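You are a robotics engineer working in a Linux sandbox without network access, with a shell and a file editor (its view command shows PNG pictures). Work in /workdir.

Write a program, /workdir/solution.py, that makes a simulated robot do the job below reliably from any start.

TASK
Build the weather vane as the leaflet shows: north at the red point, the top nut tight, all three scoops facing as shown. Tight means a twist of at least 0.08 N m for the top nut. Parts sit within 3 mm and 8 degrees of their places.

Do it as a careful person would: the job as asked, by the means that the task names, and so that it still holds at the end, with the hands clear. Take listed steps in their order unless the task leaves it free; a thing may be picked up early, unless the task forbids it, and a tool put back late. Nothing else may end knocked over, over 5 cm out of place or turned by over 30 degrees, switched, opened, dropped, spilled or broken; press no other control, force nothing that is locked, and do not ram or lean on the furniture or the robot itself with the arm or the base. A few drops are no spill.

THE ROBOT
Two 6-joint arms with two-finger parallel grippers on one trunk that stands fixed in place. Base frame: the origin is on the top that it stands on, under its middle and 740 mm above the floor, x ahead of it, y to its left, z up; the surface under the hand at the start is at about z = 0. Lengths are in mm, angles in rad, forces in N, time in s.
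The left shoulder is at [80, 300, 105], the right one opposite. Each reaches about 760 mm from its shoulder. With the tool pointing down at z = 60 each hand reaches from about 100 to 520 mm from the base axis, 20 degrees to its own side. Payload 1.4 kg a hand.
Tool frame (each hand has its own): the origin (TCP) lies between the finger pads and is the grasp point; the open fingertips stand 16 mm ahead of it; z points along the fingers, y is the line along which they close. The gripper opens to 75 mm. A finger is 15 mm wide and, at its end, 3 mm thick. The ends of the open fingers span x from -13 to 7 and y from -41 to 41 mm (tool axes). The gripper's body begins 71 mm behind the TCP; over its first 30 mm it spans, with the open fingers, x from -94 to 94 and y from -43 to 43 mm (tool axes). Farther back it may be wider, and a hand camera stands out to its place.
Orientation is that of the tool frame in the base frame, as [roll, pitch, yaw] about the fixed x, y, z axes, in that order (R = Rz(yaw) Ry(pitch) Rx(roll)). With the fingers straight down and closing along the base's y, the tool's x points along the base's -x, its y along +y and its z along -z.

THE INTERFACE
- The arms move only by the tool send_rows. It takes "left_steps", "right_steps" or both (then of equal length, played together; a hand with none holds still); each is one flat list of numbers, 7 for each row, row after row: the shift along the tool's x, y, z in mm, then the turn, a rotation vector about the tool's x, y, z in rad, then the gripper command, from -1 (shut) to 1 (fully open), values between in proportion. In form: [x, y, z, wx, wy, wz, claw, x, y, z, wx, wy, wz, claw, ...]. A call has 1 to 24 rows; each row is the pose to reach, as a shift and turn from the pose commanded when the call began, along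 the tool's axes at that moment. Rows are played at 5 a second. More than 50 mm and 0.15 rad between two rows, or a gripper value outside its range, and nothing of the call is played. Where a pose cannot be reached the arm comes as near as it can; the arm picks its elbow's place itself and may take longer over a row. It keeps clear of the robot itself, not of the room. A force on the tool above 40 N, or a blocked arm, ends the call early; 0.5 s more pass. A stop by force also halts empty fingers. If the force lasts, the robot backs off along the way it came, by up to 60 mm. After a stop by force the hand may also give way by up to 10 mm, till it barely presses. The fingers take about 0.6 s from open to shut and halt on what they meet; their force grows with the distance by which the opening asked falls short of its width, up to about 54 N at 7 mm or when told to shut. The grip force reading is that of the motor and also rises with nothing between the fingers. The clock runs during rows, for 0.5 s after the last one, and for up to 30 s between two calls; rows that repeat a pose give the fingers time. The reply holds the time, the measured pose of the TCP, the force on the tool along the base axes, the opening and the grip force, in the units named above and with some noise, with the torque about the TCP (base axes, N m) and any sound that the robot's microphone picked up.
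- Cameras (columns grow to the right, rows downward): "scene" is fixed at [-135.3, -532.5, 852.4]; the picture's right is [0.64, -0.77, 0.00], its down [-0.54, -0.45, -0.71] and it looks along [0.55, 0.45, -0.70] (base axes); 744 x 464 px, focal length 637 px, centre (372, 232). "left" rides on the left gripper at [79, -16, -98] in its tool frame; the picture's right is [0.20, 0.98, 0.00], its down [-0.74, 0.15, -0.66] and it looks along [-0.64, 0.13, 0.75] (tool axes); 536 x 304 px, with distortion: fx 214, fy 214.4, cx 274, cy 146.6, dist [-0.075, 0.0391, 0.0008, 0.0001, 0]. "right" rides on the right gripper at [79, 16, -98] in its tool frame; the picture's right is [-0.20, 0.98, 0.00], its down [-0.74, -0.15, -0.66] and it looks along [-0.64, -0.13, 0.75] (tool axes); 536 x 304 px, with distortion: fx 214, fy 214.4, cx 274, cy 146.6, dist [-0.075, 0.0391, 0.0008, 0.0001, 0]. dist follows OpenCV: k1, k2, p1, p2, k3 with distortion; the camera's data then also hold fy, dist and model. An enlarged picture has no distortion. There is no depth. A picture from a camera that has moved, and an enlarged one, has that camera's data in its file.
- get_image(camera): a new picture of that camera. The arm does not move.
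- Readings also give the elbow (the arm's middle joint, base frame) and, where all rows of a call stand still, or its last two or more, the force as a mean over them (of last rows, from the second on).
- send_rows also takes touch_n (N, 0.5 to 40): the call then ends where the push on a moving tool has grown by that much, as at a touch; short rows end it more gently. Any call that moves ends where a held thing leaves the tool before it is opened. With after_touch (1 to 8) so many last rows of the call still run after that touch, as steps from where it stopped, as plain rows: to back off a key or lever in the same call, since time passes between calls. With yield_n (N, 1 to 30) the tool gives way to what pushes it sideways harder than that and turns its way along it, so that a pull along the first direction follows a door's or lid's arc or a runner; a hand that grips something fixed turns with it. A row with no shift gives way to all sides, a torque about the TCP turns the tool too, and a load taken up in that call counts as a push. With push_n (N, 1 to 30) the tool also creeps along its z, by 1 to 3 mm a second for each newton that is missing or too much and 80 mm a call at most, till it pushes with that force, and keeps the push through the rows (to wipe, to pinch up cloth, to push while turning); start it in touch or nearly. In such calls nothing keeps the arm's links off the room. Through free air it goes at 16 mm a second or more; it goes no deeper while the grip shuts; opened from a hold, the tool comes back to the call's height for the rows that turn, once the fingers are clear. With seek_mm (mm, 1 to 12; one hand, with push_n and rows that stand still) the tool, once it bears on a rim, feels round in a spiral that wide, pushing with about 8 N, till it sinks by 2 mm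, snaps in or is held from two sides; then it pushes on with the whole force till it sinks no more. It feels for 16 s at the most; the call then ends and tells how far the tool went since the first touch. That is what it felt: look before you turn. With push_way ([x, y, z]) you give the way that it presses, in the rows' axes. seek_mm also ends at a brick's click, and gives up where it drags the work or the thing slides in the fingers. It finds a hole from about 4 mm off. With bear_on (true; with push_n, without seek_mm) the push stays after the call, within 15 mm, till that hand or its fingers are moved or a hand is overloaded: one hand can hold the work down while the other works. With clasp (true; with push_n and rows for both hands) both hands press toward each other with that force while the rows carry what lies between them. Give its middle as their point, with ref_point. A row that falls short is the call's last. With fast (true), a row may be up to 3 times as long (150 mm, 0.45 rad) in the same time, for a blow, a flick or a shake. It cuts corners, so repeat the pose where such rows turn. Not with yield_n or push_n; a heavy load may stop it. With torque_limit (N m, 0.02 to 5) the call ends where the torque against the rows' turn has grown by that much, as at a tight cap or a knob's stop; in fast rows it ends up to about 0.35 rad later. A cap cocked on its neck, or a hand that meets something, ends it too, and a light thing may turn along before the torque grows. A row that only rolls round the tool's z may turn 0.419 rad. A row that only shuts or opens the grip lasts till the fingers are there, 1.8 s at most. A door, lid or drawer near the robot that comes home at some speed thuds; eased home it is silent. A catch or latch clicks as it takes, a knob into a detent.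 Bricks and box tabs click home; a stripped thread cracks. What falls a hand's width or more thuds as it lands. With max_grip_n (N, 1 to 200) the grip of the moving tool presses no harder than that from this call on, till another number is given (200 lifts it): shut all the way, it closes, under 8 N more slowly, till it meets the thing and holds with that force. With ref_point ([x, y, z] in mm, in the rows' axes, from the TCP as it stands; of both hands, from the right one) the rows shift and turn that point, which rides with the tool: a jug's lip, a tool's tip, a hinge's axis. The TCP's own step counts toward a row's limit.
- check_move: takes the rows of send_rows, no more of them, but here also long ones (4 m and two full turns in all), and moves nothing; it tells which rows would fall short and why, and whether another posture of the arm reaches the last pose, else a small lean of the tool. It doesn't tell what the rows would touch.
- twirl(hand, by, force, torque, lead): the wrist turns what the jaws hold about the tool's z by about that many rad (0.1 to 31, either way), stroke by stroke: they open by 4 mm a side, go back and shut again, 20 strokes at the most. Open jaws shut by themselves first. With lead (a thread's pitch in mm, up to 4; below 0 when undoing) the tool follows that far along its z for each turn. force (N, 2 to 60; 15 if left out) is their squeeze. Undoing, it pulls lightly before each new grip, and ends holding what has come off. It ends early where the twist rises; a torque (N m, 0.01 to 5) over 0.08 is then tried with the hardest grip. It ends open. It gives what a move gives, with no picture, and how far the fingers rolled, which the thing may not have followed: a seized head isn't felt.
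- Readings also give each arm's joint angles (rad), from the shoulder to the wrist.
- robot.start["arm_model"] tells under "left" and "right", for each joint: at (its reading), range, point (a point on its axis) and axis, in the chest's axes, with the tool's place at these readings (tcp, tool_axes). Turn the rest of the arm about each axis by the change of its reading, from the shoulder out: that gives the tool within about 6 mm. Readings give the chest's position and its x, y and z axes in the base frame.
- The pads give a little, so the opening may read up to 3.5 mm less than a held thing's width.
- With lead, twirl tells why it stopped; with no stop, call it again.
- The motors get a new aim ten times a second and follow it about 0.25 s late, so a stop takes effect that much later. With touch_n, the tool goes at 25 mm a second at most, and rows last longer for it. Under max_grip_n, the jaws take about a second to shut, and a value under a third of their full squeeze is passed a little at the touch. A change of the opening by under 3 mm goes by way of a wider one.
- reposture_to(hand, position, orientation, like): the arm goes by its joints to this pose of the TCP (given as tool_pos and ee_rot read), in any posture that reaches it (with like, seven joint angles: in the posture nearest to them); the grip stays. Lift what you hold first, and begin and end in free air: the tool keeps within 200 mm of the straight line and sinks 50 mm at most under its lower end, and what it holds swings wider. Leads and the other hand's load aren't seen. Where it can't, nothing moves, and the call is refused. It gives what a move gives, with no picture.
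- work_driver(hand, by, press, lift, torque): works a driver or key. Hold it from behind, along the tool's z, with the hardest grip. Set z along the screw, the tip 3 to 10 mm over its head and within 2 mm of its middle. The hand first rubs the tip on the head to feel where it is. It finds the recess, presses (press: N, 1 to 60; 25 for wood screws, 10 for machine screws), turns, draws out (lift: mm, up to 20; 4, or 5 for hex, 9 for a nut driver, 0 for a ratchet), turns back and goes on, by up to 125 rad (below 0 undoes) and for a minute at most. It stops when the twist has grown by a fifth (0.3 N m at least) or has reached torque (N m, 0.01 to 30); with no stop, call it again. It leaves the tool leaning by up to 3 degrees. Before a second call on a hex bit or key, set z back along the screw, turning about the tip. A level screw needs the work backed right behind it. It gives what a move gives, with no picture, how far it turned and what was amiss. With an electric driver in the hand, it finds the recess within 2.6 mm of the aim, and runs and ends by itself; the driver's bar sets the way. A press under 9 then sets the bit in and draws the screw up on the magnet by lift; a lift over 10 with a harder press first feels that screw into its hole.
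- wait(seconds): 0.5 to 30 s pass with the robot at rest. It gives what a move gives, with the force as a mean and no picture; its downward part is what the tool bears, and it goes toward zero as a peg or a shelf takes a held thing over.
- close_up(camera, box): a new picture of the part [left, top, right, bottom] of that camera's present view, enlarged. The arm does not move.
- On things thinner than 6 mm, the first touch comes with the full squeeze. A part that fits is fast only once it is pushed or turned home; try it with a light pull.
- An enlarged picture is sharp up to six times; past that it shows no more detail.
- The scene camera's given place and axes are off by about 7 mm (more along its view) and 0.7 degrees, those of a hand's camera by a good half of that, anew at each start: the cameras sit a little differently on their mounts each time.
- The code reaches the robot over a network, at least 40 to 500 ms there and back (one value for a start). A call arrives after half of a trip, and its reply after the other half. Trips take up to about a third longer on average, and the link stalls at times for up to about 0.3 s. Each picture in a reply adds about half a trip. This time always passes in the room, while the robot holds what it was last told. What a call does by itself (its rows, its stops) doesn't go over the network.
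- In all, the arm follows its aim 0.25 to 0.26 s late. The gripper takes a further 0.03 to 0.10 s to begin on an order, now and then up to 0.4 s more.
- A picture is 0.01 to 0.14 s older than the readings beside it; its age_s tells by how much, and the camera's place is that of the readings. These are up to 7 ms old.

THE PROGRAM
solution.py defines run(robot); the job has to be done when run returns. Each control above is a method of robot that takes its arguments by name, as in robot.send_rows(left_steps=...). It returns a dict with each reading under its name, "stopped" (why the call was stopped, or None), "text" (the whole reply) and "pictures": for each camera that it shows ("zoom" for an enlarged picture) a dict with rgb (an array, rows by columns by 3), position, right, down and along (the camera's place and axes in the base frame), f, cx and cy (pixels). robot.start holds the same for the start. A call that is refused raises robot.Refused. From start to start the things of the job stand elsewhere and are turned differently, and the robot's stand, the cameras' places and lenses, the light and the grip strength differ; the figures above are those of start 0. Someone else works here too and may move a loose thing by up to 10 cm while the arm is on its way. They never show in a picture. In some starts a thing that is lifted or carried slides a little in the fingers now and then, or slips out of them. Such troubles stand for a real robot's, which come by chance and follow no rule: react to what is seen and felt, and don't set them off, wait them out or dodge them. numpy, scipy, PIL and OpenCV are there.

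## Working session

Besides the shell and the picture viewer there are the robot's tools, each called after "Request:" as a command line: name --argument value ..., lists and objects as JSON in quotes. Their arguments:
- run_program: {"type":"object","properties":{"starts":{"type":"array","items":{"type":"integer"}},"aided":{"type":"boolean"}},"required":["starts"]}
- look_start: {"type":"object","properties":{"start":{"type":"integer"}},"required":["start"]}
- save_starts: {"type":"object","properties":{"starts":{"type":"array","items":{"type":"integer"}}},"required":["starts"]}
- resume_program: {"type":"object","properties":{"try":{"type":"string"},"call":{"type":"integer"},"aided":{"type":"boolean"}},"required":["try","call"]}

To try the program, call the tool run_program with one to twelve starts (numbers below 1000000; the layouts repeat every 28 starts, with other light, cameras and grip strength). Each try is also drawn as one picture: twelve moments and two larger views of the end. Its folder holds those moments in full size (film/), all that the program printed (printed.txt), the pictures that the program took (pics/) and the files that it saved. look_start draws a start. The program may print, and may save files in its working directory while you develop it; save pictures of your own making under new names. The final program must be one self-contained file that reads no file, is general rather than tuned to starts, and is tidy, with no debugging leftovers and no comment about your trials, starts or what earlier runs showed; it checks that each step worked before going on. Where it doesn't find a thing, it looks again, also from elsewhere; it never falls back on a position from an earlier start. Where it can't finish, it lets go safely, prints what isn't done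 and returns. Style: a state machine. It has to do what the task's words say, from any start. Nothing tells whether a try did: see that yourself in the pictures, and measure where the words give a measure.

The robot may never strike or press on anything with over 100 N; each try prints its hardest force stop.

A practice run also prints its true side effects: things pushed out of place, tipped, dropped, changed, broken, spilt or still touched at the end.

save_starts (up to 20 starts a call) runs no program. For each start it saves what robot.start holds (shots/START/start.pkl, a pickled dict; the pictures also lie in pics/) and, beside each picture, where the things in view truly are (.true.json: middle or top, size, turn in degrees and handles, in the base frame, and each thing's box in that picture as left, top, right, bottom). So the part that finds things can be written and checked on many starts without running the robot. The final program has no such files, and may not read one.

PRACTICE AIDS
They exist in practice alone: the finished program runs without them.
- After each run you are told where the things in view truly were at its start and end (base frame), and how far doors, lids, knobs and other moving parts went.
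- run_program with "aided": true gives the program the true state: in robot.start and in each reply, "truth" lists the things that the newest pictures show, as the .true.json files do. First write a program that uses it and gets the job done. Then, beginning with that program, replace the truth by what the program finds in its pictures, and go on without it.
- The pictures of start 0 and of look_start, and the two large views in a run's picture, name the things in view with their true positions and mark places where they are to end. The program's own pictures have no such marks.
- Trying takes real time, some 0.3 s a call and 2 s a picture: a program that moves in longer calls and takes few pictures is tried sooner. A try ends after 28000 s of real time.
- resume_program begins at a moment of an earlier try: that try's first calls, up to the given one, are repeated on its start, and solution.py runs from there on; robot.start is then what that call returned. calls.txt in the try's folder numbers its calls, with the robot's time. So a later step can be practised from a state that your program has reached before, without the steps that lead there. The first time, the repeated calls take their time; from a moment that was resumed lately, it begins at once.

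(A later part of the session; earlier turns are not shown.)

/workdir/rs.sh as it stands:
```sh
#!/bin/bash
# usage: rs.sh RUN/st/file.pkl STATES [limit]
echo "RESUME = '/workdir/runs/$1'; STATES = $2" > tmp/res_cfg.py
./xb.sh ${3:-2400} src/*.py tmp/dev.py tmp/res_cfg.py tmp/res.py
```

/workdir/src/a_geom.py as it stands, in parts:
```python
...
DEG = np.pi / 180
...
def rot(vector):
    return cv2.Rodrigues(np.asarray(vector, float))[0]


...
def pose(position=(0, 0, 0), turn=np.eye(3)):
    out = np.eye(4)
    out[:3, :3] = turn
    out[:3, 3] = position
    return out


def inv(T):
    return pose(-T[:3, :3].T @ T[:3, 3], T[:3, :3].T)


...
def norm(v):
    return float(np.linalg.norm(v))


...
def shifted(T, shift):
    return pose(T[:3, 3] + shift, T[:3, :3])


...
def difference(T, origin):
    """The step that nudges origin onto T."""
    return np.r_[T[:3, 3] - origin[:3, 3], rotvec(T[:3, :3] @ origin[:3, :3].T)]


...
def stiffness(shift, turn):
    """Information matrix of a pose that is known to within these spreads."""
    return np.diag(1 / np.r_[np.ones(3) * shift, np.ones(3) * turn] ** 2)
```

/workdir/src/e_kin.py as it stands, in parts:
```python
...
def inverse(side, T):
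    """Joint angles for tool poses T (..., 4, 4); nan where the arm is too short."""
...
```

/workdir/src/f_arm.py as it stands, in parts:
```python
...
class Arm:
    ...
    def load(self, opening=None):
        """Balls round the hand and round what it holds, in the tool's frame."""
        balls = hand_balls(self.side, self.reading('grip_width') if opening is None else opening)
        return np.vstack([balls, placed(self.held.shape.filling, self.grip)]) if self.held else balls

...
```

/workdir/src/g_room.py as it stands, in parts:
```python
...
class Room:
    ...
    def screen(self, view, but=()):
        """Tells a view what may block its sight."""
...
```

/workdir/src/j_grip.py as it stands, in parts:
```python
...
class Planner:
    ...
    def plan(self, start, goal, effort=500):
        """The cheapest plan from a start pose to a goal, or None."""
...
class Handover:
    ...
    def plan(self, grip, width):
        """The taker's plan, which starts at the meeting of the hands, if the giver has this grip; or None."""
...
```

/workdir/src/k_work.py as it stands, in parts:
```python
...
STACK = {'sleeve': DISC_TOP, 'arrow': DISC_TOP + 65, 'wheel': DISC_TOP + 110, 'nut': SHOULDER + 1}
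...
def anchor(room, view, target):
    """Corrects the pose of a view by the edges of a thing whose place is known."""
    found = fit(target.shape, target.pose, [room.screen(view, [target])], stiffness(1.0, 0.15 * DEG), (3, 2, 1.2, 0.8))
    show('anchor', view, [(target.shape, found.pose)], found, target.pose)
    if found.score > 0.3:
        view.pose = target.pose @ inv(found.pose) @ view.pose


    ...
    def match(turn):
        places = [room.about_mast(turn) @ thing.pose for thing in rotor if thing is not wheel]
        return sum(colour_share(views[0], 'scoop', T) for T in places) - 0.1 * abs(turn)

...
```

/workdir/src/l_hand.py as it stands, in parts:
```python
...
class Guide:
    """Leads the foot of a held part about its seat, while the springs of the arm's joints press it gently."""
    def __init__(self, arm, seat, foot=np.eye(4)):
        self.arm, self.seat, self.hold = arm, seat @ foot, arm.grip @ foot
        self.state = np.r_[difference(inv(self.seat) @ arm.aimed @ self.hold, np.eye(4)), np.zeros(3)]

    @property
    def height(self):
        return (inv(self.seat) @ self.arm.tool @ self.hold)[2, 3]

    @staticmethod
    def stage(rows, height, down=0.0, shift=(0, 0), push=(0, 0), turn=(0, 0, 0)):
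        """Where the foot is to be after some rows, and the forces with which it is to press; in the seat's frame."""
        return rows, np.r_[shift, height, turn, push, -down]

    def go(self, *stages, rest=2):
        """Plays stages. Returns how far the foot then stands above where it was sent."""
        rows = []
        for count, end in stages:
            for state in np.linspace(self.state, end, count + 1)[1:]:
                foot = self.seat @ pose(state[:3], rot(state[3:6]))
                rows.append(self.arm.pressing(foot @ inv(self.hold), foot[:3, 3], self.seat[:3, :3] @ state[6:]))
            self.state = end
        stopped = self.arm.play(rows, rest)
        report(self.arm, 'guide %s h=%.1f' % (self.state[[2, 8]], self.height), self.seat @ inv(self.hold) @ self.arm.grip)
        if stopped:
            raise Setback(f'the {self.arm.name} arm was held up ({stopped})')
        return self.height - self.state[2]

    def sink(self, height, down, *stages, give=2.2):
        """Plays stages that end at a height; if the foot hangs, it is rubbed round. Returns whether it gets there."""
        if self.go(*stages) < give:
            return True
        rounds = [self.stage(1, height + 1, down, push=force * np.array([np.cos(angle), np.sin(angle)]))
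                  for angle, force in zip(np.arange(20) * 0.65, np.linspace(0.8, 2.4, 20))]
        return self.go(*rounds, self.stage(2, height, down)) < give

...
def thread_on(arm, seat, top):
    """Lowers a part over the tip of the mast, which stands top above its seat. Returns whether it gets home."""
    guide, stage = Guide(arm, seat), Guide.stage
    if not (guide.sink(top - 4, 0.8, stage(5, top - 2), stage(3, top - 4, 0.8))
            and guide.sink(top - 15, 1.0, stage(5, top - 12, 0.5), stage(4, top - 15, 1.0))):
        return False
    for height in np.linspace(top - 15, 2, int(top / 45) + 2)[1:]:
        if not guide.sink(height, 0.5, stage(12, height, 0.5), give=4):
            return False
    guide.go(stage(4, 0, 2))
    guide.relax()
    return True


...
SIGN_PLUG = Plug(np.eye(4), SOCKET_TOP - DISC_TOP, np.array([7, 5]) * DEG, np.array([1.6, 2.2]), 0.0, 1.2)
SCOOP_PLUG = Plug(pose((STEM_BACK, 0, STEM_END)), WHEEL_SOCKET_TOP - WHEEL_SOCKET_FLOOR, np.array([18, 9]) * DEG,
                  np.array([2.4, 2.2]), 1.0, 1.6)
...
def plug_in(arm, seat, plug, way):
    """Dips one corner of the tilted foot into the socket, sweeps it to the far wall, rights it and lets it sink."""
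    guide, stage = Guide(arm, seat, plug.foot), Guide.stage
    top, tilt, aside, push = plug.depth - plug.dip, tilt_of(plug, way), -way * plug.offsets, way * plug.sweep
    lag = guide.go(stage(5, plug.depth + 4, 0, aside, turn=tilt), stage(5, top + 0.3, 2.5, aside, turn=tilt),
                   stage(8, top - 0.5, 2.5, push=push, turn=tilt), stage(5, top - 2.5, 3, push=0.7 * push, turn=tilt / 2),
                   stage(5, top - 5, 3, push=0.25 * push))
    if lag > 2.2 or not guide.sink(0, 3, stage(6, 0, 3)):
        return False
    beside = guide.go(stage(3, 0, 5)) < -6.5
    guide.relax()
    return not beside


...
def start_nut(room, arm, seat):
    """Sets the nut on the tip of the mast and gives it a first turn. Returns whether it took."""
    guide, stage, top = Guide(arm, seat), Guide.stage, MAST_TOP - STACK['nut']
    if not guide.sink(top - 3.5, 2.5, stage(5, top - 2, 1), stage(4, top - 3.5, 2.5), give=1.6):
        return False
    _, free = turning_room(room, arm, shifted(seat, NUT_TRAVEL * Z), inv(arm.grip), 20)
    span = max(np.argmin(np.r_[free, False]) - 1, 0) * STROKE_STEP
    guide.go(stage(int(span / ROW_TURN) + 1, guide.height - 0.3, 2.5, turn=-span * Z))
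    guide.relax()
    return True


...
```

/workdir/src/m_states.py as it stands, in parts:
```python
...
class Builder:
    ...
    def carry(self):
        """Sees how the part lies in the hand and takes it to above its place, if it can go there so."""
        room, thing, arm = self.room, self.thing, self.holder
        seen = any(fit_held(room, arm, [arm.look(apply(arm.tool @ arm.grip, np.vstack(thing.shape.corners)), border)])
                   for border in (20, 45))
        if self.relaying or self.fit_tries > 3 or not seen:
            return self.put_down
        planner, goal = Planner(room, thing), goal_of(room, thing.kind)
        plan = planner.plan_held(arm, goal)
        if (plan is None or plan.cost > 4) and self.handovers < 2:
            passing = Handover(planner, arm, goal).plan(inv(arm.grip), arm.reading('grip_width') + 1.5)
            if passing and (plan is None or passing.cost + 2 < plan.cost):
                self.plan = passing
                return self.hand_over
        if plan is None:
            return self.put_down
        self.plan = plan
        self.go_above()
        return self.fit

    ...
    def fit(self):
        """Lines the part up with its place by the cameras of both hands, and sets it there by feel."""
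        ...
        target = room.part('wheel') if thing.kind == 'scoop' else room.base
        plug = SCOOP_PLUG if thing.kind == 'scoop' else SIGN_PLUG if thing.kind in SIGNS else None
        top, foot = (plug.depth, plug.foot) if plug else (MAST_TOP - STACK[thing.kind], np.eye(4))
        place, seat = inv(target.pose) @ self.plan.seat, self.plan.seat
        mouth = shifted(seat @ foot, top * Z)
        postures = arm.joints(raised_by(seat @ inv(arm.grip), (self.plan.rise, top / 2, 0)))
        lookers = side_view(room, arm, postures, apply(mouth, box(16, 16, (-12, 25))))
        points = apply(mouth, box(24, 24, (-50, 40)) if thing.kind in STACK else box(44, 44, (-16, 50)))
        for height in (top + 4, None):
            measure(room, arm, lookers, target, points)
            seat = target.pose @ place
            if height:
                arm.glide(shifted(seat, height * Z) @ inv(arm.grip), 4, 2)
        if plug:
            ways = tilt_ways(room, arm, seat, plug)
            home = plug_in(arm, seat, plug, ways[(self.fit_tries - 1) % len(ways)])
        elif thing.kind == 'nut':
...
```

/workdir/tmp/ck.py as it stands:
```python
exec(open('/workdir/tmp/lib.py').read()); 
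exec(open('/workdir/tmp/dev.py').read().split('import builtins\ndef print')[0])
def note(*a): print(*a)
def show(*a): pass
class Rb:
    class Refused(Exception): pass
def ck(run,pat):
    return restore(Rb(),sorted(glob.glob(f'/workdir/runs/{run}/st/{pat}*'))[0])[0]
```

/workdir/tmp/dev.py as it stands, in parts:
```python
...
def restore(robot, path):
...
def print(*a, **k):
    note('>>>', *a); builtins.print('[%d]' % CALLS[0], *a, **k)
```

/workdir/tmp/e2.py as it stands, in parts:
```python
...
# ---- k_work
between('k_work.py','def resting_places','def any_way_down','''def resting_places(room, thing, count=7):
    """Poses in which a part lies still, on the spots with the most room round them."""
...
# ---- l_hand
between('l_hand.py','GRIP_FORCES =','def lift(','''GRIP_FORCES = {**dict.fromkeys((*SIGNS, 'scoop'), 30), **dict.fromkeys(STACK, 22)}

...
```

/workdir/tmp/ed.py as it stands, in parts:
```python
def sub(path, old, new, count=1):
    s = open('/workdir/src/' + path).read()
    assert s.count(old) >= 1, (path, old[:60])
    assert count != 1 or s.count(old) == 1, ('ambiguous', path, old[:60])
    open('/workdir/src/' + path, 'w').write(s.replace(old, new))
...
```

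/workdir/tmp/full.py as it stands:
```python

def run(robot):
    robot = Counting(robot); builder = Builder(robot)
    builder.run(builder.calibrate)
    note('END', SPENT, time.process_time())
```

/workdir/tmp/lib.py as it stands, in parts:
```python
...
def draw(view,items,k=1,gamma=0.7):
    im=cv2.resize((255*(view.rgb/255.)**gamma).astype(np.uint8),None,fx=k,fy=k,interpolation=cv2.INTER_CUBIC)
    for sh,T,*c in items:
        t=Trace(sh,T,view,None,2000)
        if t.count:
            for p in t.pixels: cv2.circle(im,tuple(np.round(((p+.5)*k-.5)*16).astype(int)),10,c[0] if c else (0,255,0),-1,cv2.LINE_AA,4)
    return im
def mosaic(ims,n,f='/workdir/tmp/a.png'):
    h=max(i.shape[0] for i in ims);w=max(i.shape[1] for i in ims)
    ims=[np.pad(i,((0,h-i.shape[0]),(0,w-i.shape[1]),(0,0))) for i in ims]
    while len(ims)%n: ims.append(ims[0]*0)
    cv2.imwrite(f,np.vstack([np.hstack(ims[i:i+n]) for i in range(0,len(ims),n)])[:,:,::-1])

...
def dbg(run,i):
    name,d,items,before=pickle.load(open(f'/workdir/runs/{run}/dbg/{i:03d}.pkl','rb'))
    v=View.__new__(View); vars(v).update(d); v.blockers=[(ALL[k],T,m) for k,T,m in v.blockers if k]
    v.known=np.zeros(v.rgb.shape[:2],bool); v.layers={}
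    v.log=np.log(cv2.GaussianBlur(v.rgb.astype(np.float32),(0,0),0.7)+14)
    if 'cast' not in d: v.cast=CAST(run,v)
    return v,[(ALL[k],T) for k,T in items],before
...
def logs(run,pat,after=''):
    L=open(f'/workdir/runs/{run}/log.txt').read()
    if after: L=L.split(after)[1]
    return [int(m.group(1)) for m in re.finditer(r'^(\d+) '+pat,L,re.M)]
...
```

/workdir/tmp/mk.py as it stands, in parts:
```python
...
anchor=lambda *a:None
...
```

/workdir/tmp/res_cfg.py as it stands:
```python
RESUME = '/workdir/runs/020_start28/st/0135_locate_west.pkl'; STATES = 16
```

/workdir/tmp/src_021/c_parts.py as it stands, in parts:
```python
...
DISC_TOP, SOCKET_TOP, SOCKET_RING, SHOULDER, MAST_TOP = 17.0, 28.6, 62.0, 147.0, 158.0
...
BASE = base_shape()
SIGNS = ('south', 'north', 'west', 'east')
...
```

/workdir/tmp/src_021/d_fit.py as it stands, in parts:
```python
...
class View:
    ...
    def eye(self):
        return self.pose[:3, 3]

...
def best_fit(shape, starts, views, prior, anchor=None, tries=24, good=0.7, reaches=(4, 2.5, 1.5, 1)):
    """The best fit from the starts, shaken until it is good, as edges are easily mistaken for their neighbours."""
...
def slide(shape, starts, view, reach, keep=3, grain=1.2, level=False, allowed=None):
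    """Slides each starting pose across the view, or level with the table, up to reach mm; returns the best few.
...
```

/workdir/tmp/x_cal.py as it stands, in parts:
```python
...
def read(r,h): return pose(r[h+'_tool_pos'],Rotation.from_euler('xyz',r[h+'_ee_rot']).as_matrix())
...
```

```bash
cd /workdir; cat > tmp/q.py <<'EOF'
exec(open('/workdir/tmp/ck.py').read())
import re,sys
np.set_printoptions(precision=1,suppress=True,linewidth=170)
for run in sorted(glob.glob('runs/'+sys.argv[1]+'_*')):
    L=open(run+'/log.txt').read().split('== STATE ')
    out=[]
    for blk in L:
        m=re.match(r'(\d+)_fit_(\w+)',blk)
        if not m: continue
        b=ck(run[5:],m.group(1)+'_fit'); kind=m.group(2)
        held=re.findall(r'^(\d+) held \w+ ([\d.]+)',blk,re.M); anc=re.findall(r'anchor ([\d.]+)',blk)
        if len(held)<2: continue
        name,keep,items,before=pickle.load(open(f'{run}/dbg/{held[-1][0]}.pkl','rb'))
        top=SCOOP_PLUG.depth if kind=='scoop' else SIGN_PLUG.depth if kind in SIGNS else MAST_TOP-STACK[kind]
        e=difference(items[0][1],shifted(b.plan.seat,(top+4)*Z))[:3]
        hs=re.findall(r' h=([-\d.]+)',blk)
        out.append('%s%s %s a%s%s'%(kind[:3],b.plan.arm.name[0].upper(),e,min(anc[-2:]),' FAIL h'+hs[0] if 'Setback' in blk else ''))
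    print(run[5:],' | '.join(out))
EOF
python3 tmp/q.py 020
```

```text
020_start28 souL [-2.2  3.8  0.5] a0.78 | norL [-0.3  0.3  1.4] a0.82
020_start30 souL [ 1.6 -0.8 -0.4] a0.72 | norL [1.8 1.9 2.5] a0.80 | wesL [-0.6 -0.3  1.8] a0.79 | easL [-1.2 -0.5  2.9] a0.76
020_start34 souL [ 3.   2.2 -0.1] a0.68 | norL [ 2.1 -0.6  0.6] a0.74 | wesL [-1.8 -1.   0.9] a0.72 | easL [-2.2 -1.5 -1.3] a0.66 | sleR [ 0.5 -0.6 -1.8] a0.48
020_start35 souL [ 0.5 -0.   1.9] a0.74 FAIL h12.2 | souL [1.6 1.8 2. ] a0.70 | norL [ 0.5  1.9 -0.6] a0.78 | wesL [-0.4 -0.7 -0.1] a0.78 | easL [-0.1 -0.6  0. ] a0.67 | sleL [-0.2  1.4 -3. ] a0.49 | arrL [ 0.7  1.2 -2. ] a0.41 | wheL [-0.4  1.8 -1.4] a0.00 | nutL [ 2.7  0.1 -1.1] a0.49 | scoR [0.9 2.9 3.3] a0.55 | scoR [1.  2.5 4.2] a0.73
020_start36 souL [ 0.4 -1.5  4.7] a0.69 | norL [-0.2 -2.   3.3] a0.78 | wesL [-0.9 -0.3  4.1] a0.76 | easL [-2.2 -1.2  1.3] a0.73 | sleL [-1.   0.7  2. ] a0.48 | arrL [-0.1  0.4 -2.6] a0.59 | wheR [-0.7 -1.6 -0.7] a0.61 | nutL [-0.1 -0.6 -2.5] a0.68 | scoR [-0.4 -1.2  2.9] a0.48 | scoL [ 2.9 -0.6  2.4] a0.50 | scoR [-1.8 -5.1  3.2] a0.58
020_start40 souL [-1.8 -1.8  2.9] a0.78 | norL [-1.7 -2.   1.4] a0.82 | wesL [1.7 0.5 2.7] a0.77 | easL [ 0.6 -1.   2.5] a0.79 | sleL [-0.6  0.3 -2.5] a0.45 | arrL [-1.2  1.   0.1] a0.55 | wheR [ 0.2 -0.5 -2.1] a0.59 | nutR [-0.   0.3 -1. ] a0.54 | scoR [ 0.2 -1.5  3.9] a0.60 | scoR [ 0.7 -3.   1. ] a0.33 FAIL h8.4 | scoR [-1.2  0.1  1.2] a0.58 | scoR [-1.2  1.5  3.5] a0.62
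020_start45 souL [-0.8 -1.9  0.9] a0.73 | norL [-0.4 -0.6  0. ] a0.73 FAIL h11.9 | norL [-0.8 -2.4  2.5] a0.74 | wesL [0.2 0.5 1.7] a0.73 | easL [-1.  -0.5  0.4] a0.72 | sleR [ 0.2 -1.  -2.2] a0.43
020_start53 souL [ 1.5 -0.9  1.3] a0.62 | norL [ 1.2  0.6 -1.2] a0.80 | wesL [-0.7  0.2  0.4] a0.79 | easL [-3.4 -0.3  0.7] a0.66
```

```bash
cd /workdir; cat > tmp/q2.py <<'EOF'
exec(open('/workdir/tmp/ck.py').read())
np.set_printoptions(precision=2,suppress=True,linewidth=170)
for run in ['020_start28','020_start35','020_start36','020_start40','022_start28']:
    D=[]
    for p in sorted(glob.glob(f'runs/{run}/st/*')):
        if any(k in p for k in ('_fit_','_prepare_','_carry_','_check_')):
            b=restore(Rb(),p)[0]
            for a in b.room.arms: D.append((a.side,*(a.q-inverse(a.side,a.aim))/DEG))
    D=np.unique(np.array(D).round(3),axis=0)
    for s in (1,-1): print(run,s,(D[:,0]==s).sum(),'mean',D[D[:,0]==s,1:].mean(0),'sd',D[D[:,0]==s,1:].std(0),'max',np.abs(D[D[:,0]==s,1:]).max(0))
for p in sorted(glob.glob(f'runs/022_start28/st/*')):
    b=restore(Rb(),p)[0]; a=b.room.arms[1]; print(p[20:],(a.q-inverse(a.side,a.aim))/DEG)
EOF
python3 tmp/q2.py
```

```text
020_start28 1 19 mean [ 0.02 -0.17  0.43 -0.25  0.05  0.12] sd [0.18 0.44 0.46 0.38 0.28 0.35] max [0.35 0.86 1.43 1.03 0.6  0.96]
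020_start28 -1 13 mean [ 0.14 -0.2  -0.12  0.19 -0.15  0.13] sd [0.49 0.59 0.32 0.33 0.48 0.48] max [0.86 0.77 0.48 0.64 0.93 0.66]
020_start35 1 51 mean [-0.06  0.04  0.22 -0.16 -0.01  0.07] sd [0.24 0.31 0.38 0.28 0.22 0.23] max [0.6  0.77 1.15 0.7  0.53 0.57]
020_start35 -1 59 mean [ 0.12  0.19 -0.23  0.03  0.07 -0.12] sd [0.28 0.42 0.5  0.33 0.27 0.29] max [0.78 1.16 1.3  0.86 0.59 0.89]
020_start36 1 62 mean [ 0.04  0.18  0.04 -0.1  -0.07 -0.1 ] sd [0.25 0.38 0.35 0.35 0.27 0.28] max [0.83 1.03 0.96 1.11 1.01 0.76]
020_start36 -1 54 mean [-0.05  0.04 -0.01  0.03  0.04 -0.03] sd [0.27 0.32 0.4  0.4  0.28 0.31] max [0.7  0.76 1.13 1.16 0.53 0.89]
020_start40 1 58 mean [ 0.03 -0.07  0.29 -0.14  0.02 -0.02] sd [0.25 0.37 0.47 0.36 0.33 0.33] max [0.54 1.01 2.   1.03 0.82 0.78]
020_start40 -1 59 mean [-0.09 -0.16  0.15  0.07  0.06  0.03] sd [0.22 0.28 0.43 0.43 0.31 0.29] max [0.69 0.75 1.45 0.87 1.03 0.85]
022_start28 1 8 mean [ 0.22 -0.41  0.53 -0.28 -0.15  0.11] sd [0.24 0.36 0.45 0.33 0.12 0.36] max [0.54 0.83 1.25 0.72 0.38 0.68]
022_start28 -1 9 mean [-0.07  0.81 -0.61  0.2   0.02  0.02] sd [0.49 0.31 0.22 0.19 0.53 0.32] max [0.82 1.27 1.01 0.59 0.9  0.52]
0137_locate_west.pkl [ 0.81  0.76 -0.44  0.07 -0.81 -0.43]
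0139_prepare_west.pkl [ 0.82  0.74 -0.4   0.05 -0.9  -0.52]
0139_take_west.pkl [ 0.82  0.74 -0.4   0.05 -0.9  -0.52]
0149_carry_west.pkl [ 0.82  0.75 -0.44  0.07 -0.9  -0.52]
0150_hand_over_west.pkl [ 0.82  0.75 -0.44  0.07 -0.9  -0.52]
0164_carry_west.pkl [-0.24  1.01 -0.61  0.13 -0.1   0.07]
0166_fit_west.pkl [-0.21  0.42 -0.9   0.4   0.47  0.08]
0175_recover_west.pkl [-0.1  -0.7  -2.7   1.3  -1.14  0.09]
0176_carry_west.pkl [-0.27  0.82 -0.49  0.08  0.34  0.16]
0178_fit_west.pkl [-0.31  0.23 -0.69  0.23  0.13  0.3 ]
0186_recover_west.pkl [-0.22 -0.58 -1.97  0.86 -1.12  0.15]
0189_carry_west.pkl [-0.16  0.98 -0.67  0.3   0.08  0.04]
0191_fit_west.pkl [-0.4   1.27 -1.01  0.59  0.47  0.12]
0204_check_west.pkl [-0.67  1.09 -0.28 -0.05  0.6   0.47]
0205_choose_west.pkl [-0.67  1.09 -0.28 -0.05  0.6   0.47]
0205_locate_east.pkl [-0.67  1.09 -0.28 -0.05  0.6   0.47]
```

```bash
cd /workdir; cat tmp/lib.py | head -40; sed -n '/^def slide/,$p' src/d_fit.py
```

```text
import pickle,glob,sys,json,time
for _f in sorted(glob.glob('/workdir/src/*.py')): exec(compile(open(_f).read(),_f,'exec'))
np.set_printoptions(precision=2,suppress=True,linewidth=170)
def rd(r,h): return pose(r[h+'_tool_pos'],Rotation.from_euler('xyz',r[h+'_ee_rot']).as_matrix())
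def draw(view,items,k=1,gamma=0.7):
    im=cv2.resize((255*(view.rgb/255.)**gamma).astype(np.uint8),None,fx=k,fy=k,interpolation=cv2.INTER_CUBIC)
    for sh,T,*c in items:
        t=Trace(sh,T,view,None,2000)
        if t.count:
            for p in t.pixels: cv2.circle(im,tuple(np.round(((p+.5)*k-.5)*16).astype(int)),10,c[0] if c else (0,255,0),-1,cv2.LINE_AA,4)
    return im
def mosaic(ims,n,f='/workdir/tmp/a.png'):
    h=max(i.shape[0] for i in ims);w=max(i.shape[1] for i in ims)
    ims=[np.pad(i,((0,h-i.shape[0]),(0,w-i.shape[1]),(0,0))) for i in ims]
    while len(ims)%n: ims.append(ims[0]*0)
    cv2.imwrite(f,np.vstack([np.hstack(ims[i:i+n]) for i in range(0,len(ims),n)])[:,:,::-1])

ALL={**SHAPES,'base':BASE,'racks':RACKS}
def dbg(run,i):
    name,d,items,before=pickle.load(open(f'/workdir/runs/{run}/dbg/{i:03d}.pkl','rb'))
    v=View.__new__(View); vars(v).update(d); v.blockers=[(ALL[k],T,m) for k,T,m in v.blockers if k]
    v.known=np.zeros(v.rgb.shape[:2],bool); v.layers={}
    v.log=np.log(cv2.GaussianBlur(v.rgb.astype(np.float32),(0,0),0.7)+14)
    if 'cast' not in d: v.cast=CAST(run,v)
    return v,[(ALL[k],T) for k,T in items],before
def crop(v,items,k=3,w=180,h=200,g=0.7):
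    im=draw(v,items,k,g); c=v.project(apply(items[0][1],items[0][0].middle)); x=int(np.clip(c[0]-w/2,0,v.size[0]-w)); y=int(np.clip(c[1]-h/2,0,v.size[1]-h))
    return im[y*k:(y+h)*k,x*k:(x+w)*k]
import re
def logs(run,pat,after=''):
    L=open(f'/workdir/runs/{run}/log.txt').read()
    if after: L=L.split(after)[1]
    return [int(m.group(1)) for m in re.finditer(r'^(\d+) '+pat,L,re.M)]
def fake_room(run,state='cal'):
    B=pickle.load(open(f'/workdir/runs/{run}/{state}.pkl','rb'))['base']; n=int(run.split('start')[1].split('_')[0]); tr=all_truth(n)
    b=[t for t in tr if 'base' in t['name']][0]['centre']; W=B@inv(upright((b[0],b[1],11)))
    class A: held=None
    room=Room([A(),A()]); room.set_base(B)
    return room,[(k,apply(W,t['centre']),t['tilt'],t['yaw']) for t in tr for k in SHAPES if k in t['name']]

def slide(shape, starts, view, reach, keep=3, grain=1.2, level=False, allowed=None):
    """Slides each starting pose across the view, or level with the table, up to reach mm; returns the best few.

    allowed tells of places whether the shape's middle may be there.
    """
    depth = (np.mean([apply(T, shape.middle) for T in starts], 0) - view.eye) @ view.pose[:3, 2]
    if depth < 30:
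        return []
    shrink = min(1.0, 1.25 ** round(np.log(depth / view.f / grain) / np.log(1.25)))
    lens = np.diag([view.f * shrink, view.f * shrink, 1])
    lens[:2, 2] = (view.centre + 0.5) * shrink - 0.5
    lens = lens @ view.pose[:3, :3].T
    steps, span, found = grain * (np.eye(3) if level else view.pose[:3, :3])[:, :2], int(np.ceil(reach / grain)), []
    offsets = np.moveaxis(np.mgrid[-span:span + 1, -span:span + 1][::-1], 0, -1) @ steps.T
    mask = allowed(apply(starts[0], shape.middle) + offsets.reshape(-1, 3)).reshape(offsets.shape[:2]) if allowed else 1
    for T in starts:
        trace = Trace(shape, T, view, None, 130, level)
        if trace.count < 8:
            continue
        warps = np.tile(np.c_[lens @ steps, Z], (trace.count, 1, 1))
        warps[:, :, 2] = (apply(T, trace.local) - steps @ [span, span] - view.eye) @ lens.T
        sectors = np.round(np.arctan2(trace.normal[:, 1], trace.normal[:, 0]) * 8 / np.pi).astype(int)
        total = np.zeros((2 * span + 1,) * 2, np.float32)
        for warp, sector, tone, weight in zip(warps, sectors, trace.tones, trace.weight):
            edges = cv2.warpPerspective(view.edges(shrink, tone, sector % (16 if tone else 8)), warp, total.shape,
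                                        flags=cv2.WARP_INVERSE_MAP | cv2.INTER_NEAREST, borderValue=UNSEEN)
            cv2.scaleAdd(edges, weight, total, total)
        total *= mask
        best = np.unravel_index(total.argmax(), total.shape)
        found.append(Fit(shifted(T, offsets[best]), float(total[best]) / (trace.weight.sum() + 6)))
    return sorted(found, key=lambda f: -f.score)[:keep]
```

```bash
cd /workdir; cat > tmp/q.py <<'EOF'
exec(open('/workdir/tmp/lib.py').read())
def CAST(run,v): return np.zeros(2)
out=[];n=0
for run in sorted(glob.glob('runs/020_*'))+['runs/022_start28']:
    run=run[5:]
    for i in logs(run,'anchor'):
        v,items,T=dbg(run,i); sh=items[0][0]; n+=1
        a=fit(sh,T,[v],stiffness(1.0,0.15*DEG),(3,2,1.2,0.8))
        if a.score<0.55:
            fs=[fit(sh,s.pose,[v],stiffness(2,0.15*DEG),(3,2,1.2,0.8),anchor=T) for s in slide(sh,[T],v,8,1,0.8)]
            b=max(fs,key=lambda f:f.score,default=a)
            if b.score>a.score+0.04 or a.score<0.35:
                print(run,i,'base' if sh is BASE else 'wheel','%.2f %.2f'%(a.score,b.score),difference(a.pose,T)[:3],difference(b.pose,T)[:3])
                out.append(draw(v,[(sh,a.pose,(255,0,0)),(sh,b.pose)]))
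print(n); mosaic(out[:12],3)
EOF
python3 tmp/q.py
```

```text
020_start30 49 base 0.31 0.80 [ 0.46 -0.48  0.64] [ 2.07 -2.17 -0.1 ]
020_start34 105 base 0.48 0.53 [ 1.03 -0.28  0.73] [ 1.47 -0.93 -1.15]
020_start35 94 base 0.40 0.47 [-0.22 -1.1   0.23] [-0.81 -0.94 -0.6 ]
020_start35 123 base 0.00 0.00 [0. 0. 0.] [0. 0. 0.]
020_start35 133 base 0.38 0.56 [-0.23 -0.35 -1.03] [-1.22  0.14 -1.08]
020_start35 143 base 0.00 0.00 [0. 0. 0.] [0. 0. 0.]
020_start36 138 base 0.00 0.00 [0. 0. 0.] [0. 0. 0.]
020_start36 153 wheel 0.48 0.54 [-0.48  0.25  0.55] [-0.45 -2.94  0.43]
020_start36 229 base 0.47 0.52 [-1.39 -0.6  -0.41] [-2.91  0.3   0.65]
020_start40 135 base 0.54 0.64 [-1.71 -0.2   0.08] [-1.48 -1.96 -1.79]
020_start40 141 base 0.00 0.00 [0. 0. 0.] [0. 0. 0.]
020_start40 204 wheel 0.39 0.46 [-0.23  0.99  1.03] [-1.15  3.42 -0.41]
020_start40 209 wheel 0.33 0.34 [ 0.24  0.23 -0.49] [ 0.64  0.05 -0.77]
022_start28 7 base 0.25 0.60 [-0.4  -0.82  1.91] [-2.58 -1.54  3.  ]
022_start28 11 base 0.26 0.59 [-0.61 -0.6   2.08] [-2.46 -1.34  3.08]
308
```

View /workdir/tmp/a.png

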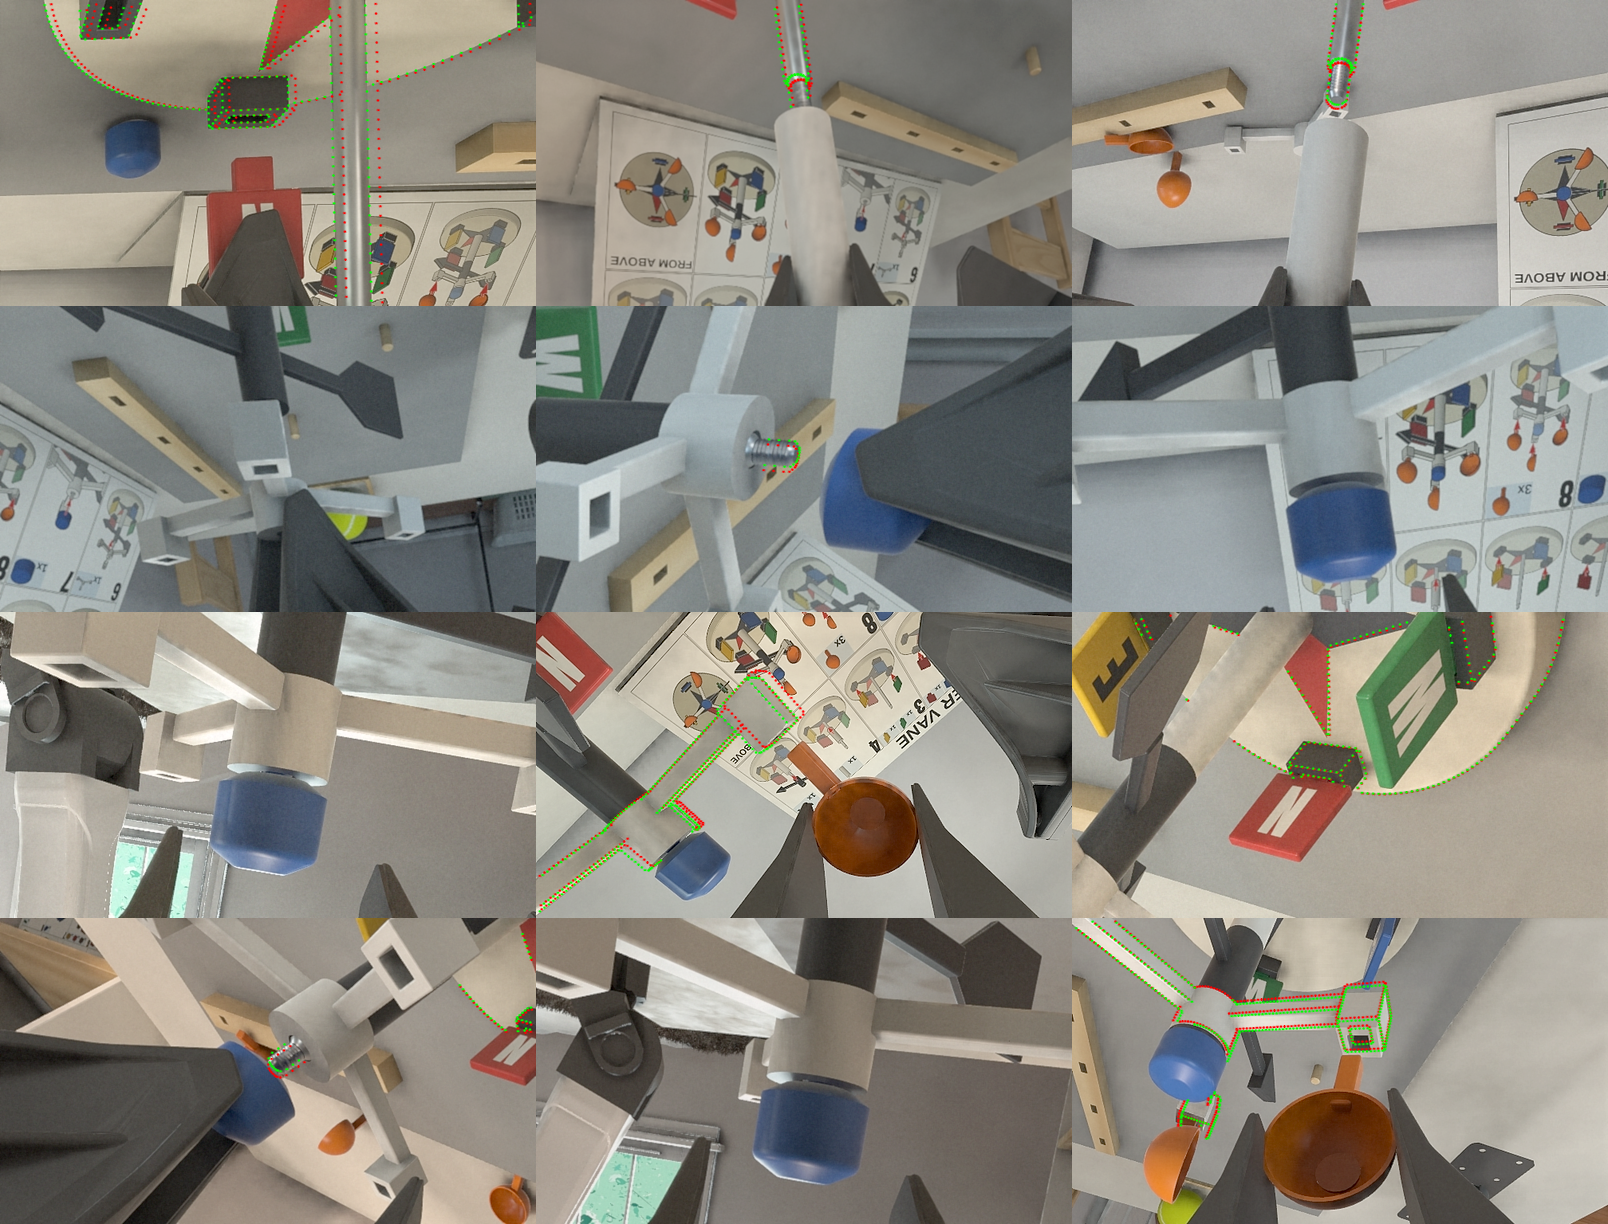

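```bash
cd /workdir; cat > tmp/e4.py <<'EOF'
import sys; sys.path.insert(0,'/workdir/tmp')
from ed import *
sub('k_work.py','''    found = fit(target.shape, target.pose, [room.screen(view, [target])], stiffness(1.0, 0.15 * DEG), (3, 2, 1.2, 0.8))
''','''    room.screen(view, [target])
    starts = [target.pose] + [start.pose for start in slide(target.shape, [target.pose], view, 7, 1, 0.8)]
    found = best_fit(target.shape, starts, [view], stiffness(1.4, 0.15 * DEG), tries=0, reaches=(3, 2, 1.2, 0.8))
''')
sub('l_hand.py','''        self.state = np.r_[difference(inv(self.seat) @ arm.aimed @ self.hold, np.eye(4)), np.zeros(3)]

    @property
    def height(self):
        return (inv(self.seat) @ self.arm.tool @ self.hold)[2, 3]
''','''        self.state = np.r_[difference(inv(self.seat) @ arm.aimed @ self.hold, np.eye(4)), np.zeros(3)]
        self.bias = np.zeros(3)

    @property
    def place(self):
        return (inv(self.seat) @ self.arm.tool @ self.hold)[:3, 3]

    @property
    def height(self):
        return self.place[2]
''')
sub('l_hand.py','pose(state[:3], rot(state[3:6]))','pose(state[:3] + self.bias, rot(state[3:6]))')
sub('l_hand.py','''    def sink(self,''','''    def hover(self, stage):
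        """Plays a stage in free air, and makes up for how far the friction in the joints leaves the foot off."""
        self.go(stage)
        for _ in range(3):
            miss = self.state[:3] - self.place
            if norm(miss * [1, 1, 0.5]) < 1:
                break
            self.bias = np.clip(self.bias + 0.7 * miss, -4, 4)
            self.go((1, self.state))

    def sink(self,''')
sub('l_hand.py','''    guide, stage = Guide(arm, seat), Guide.stage
    if not (guide.sink(top - 4''','''    guide, stage = Guide(arm, seat), Guide.stage
    guide.hover(stage(1, top + 3))
    if not (guide.sink(top - 4''')
sub('l_hand.py','''    lag = guide.go(stage(5, plug.depth + 4, 0, aside, turn=tilt), stage(5, top + 0.3, 2.5, aside, turn=tilt),
                   stage(8, top - 0.5, 2.5, push=push, turn=tilt), stage(5, top - 2.5, 3, push=0.7 * push, turn=tilt / 2),
                   stage(5, top - 5, 3, push=0.25 * push))
''','''    guide.hover(stage(5, plug.depth + 4, 0, aside, turn=tilt))
    lag = guide.go(stage(5, top + 0.3, 2.5, aside, turn=tilt), stage(7, top - 0.5, 2.5, push=push, turn=tilt),
                   stage(5, top - 2.5, 3, push=0.7 * push, turn=tilt / 2), stage(5, top - 5, 3, push=0.25 * push))
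''')
sub('l_hand.py','''MAST_TOP - STACK['nut']
    if not guide.sink''','''MAST_TOP - STACK['nut']
    guide.hover(stage(1, top + 3))
    if not guide.sink''')
sub('m_states.py','self.fit_tries > 3','self.fit_tries > 5')
sub('m_states.py','for height in (top + 4, None):','for height in (top + 6, None):')
EOF
python3 tmp/e4.py; sed -i 's/(top+4)/(top+6)/' tmp/q.py; ./rs.sh 020_start35/st/$(ls runs/020_start35/st | grep "^05[67].*choose" | head -1) 30; cat tmp/res_cfg.py; ls runs/020_start35/st | grep "^05[5-7]" | tr '\n' ' '; sed -n '564,568p' runs/020_start35/calls.txt
```

```text
RESUME = '/workdir/runs/020_start35/st/0565_choose_scoop.pkl'; STATES = 30
0550_fit_scoop.pkl 0564_check_scoop.pkl 0565_choose_scoop.pkl 0568_locate_scoop.pkl 0570_choose_scoop.pkl 0570_prepare_scoop.pkl 0570_recover_scoop.pkl 0572_locate_scoop.pkl 0574_choose_scoop.pkl 0574_prepare_scoop.pkl 0574_recover_scoop.pkl 0576_locate_scoop.pkl 0578_choose_scoop.pkl 0578_prepare_scoop.pkl 0578_recover_scoop.pkl 564 1197.5 s send_rows
565 1197.7 s close_up
566 1203.2 s send_rows
567 1204.3 s send_rows
568 1204.5 s close_up
```

```bash
cd /workdir/tmp/m_start0; (timeout 560 python3 ../mk.py 7 > ../o1.txt 2>&1 &) ; timeout 560 python3 ../mk.py 18 2>&1 | tail -20; sleep 8; cat ../o1.txt | tail; cd /workdir; python3 - <<'EOF'
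exec(open('/workdir/tmp/ck.py').read())
def CAST(run,v): return np.zeros(2)
b=ck('022_start28','0166'); v,items,T=dbg('022_start28',11); p=v.pose.copy(); t=time.time(); anchor(b.room,v,b.room.base); print(difference(v.pose,p),time.time()-t)
EOF
./xb.sh 5400 src/*.py tmp/dev.py tmp/full.py
```

```text
The weather vane is built.
18 t705  
The weather vane is built.
7 t736  scoop R 4.6 /116_relay; NO SIDE VIEW
[ 2.17  1.17 -3.49 -0.   -0.   -0.  ] 0.2731320858001709
```

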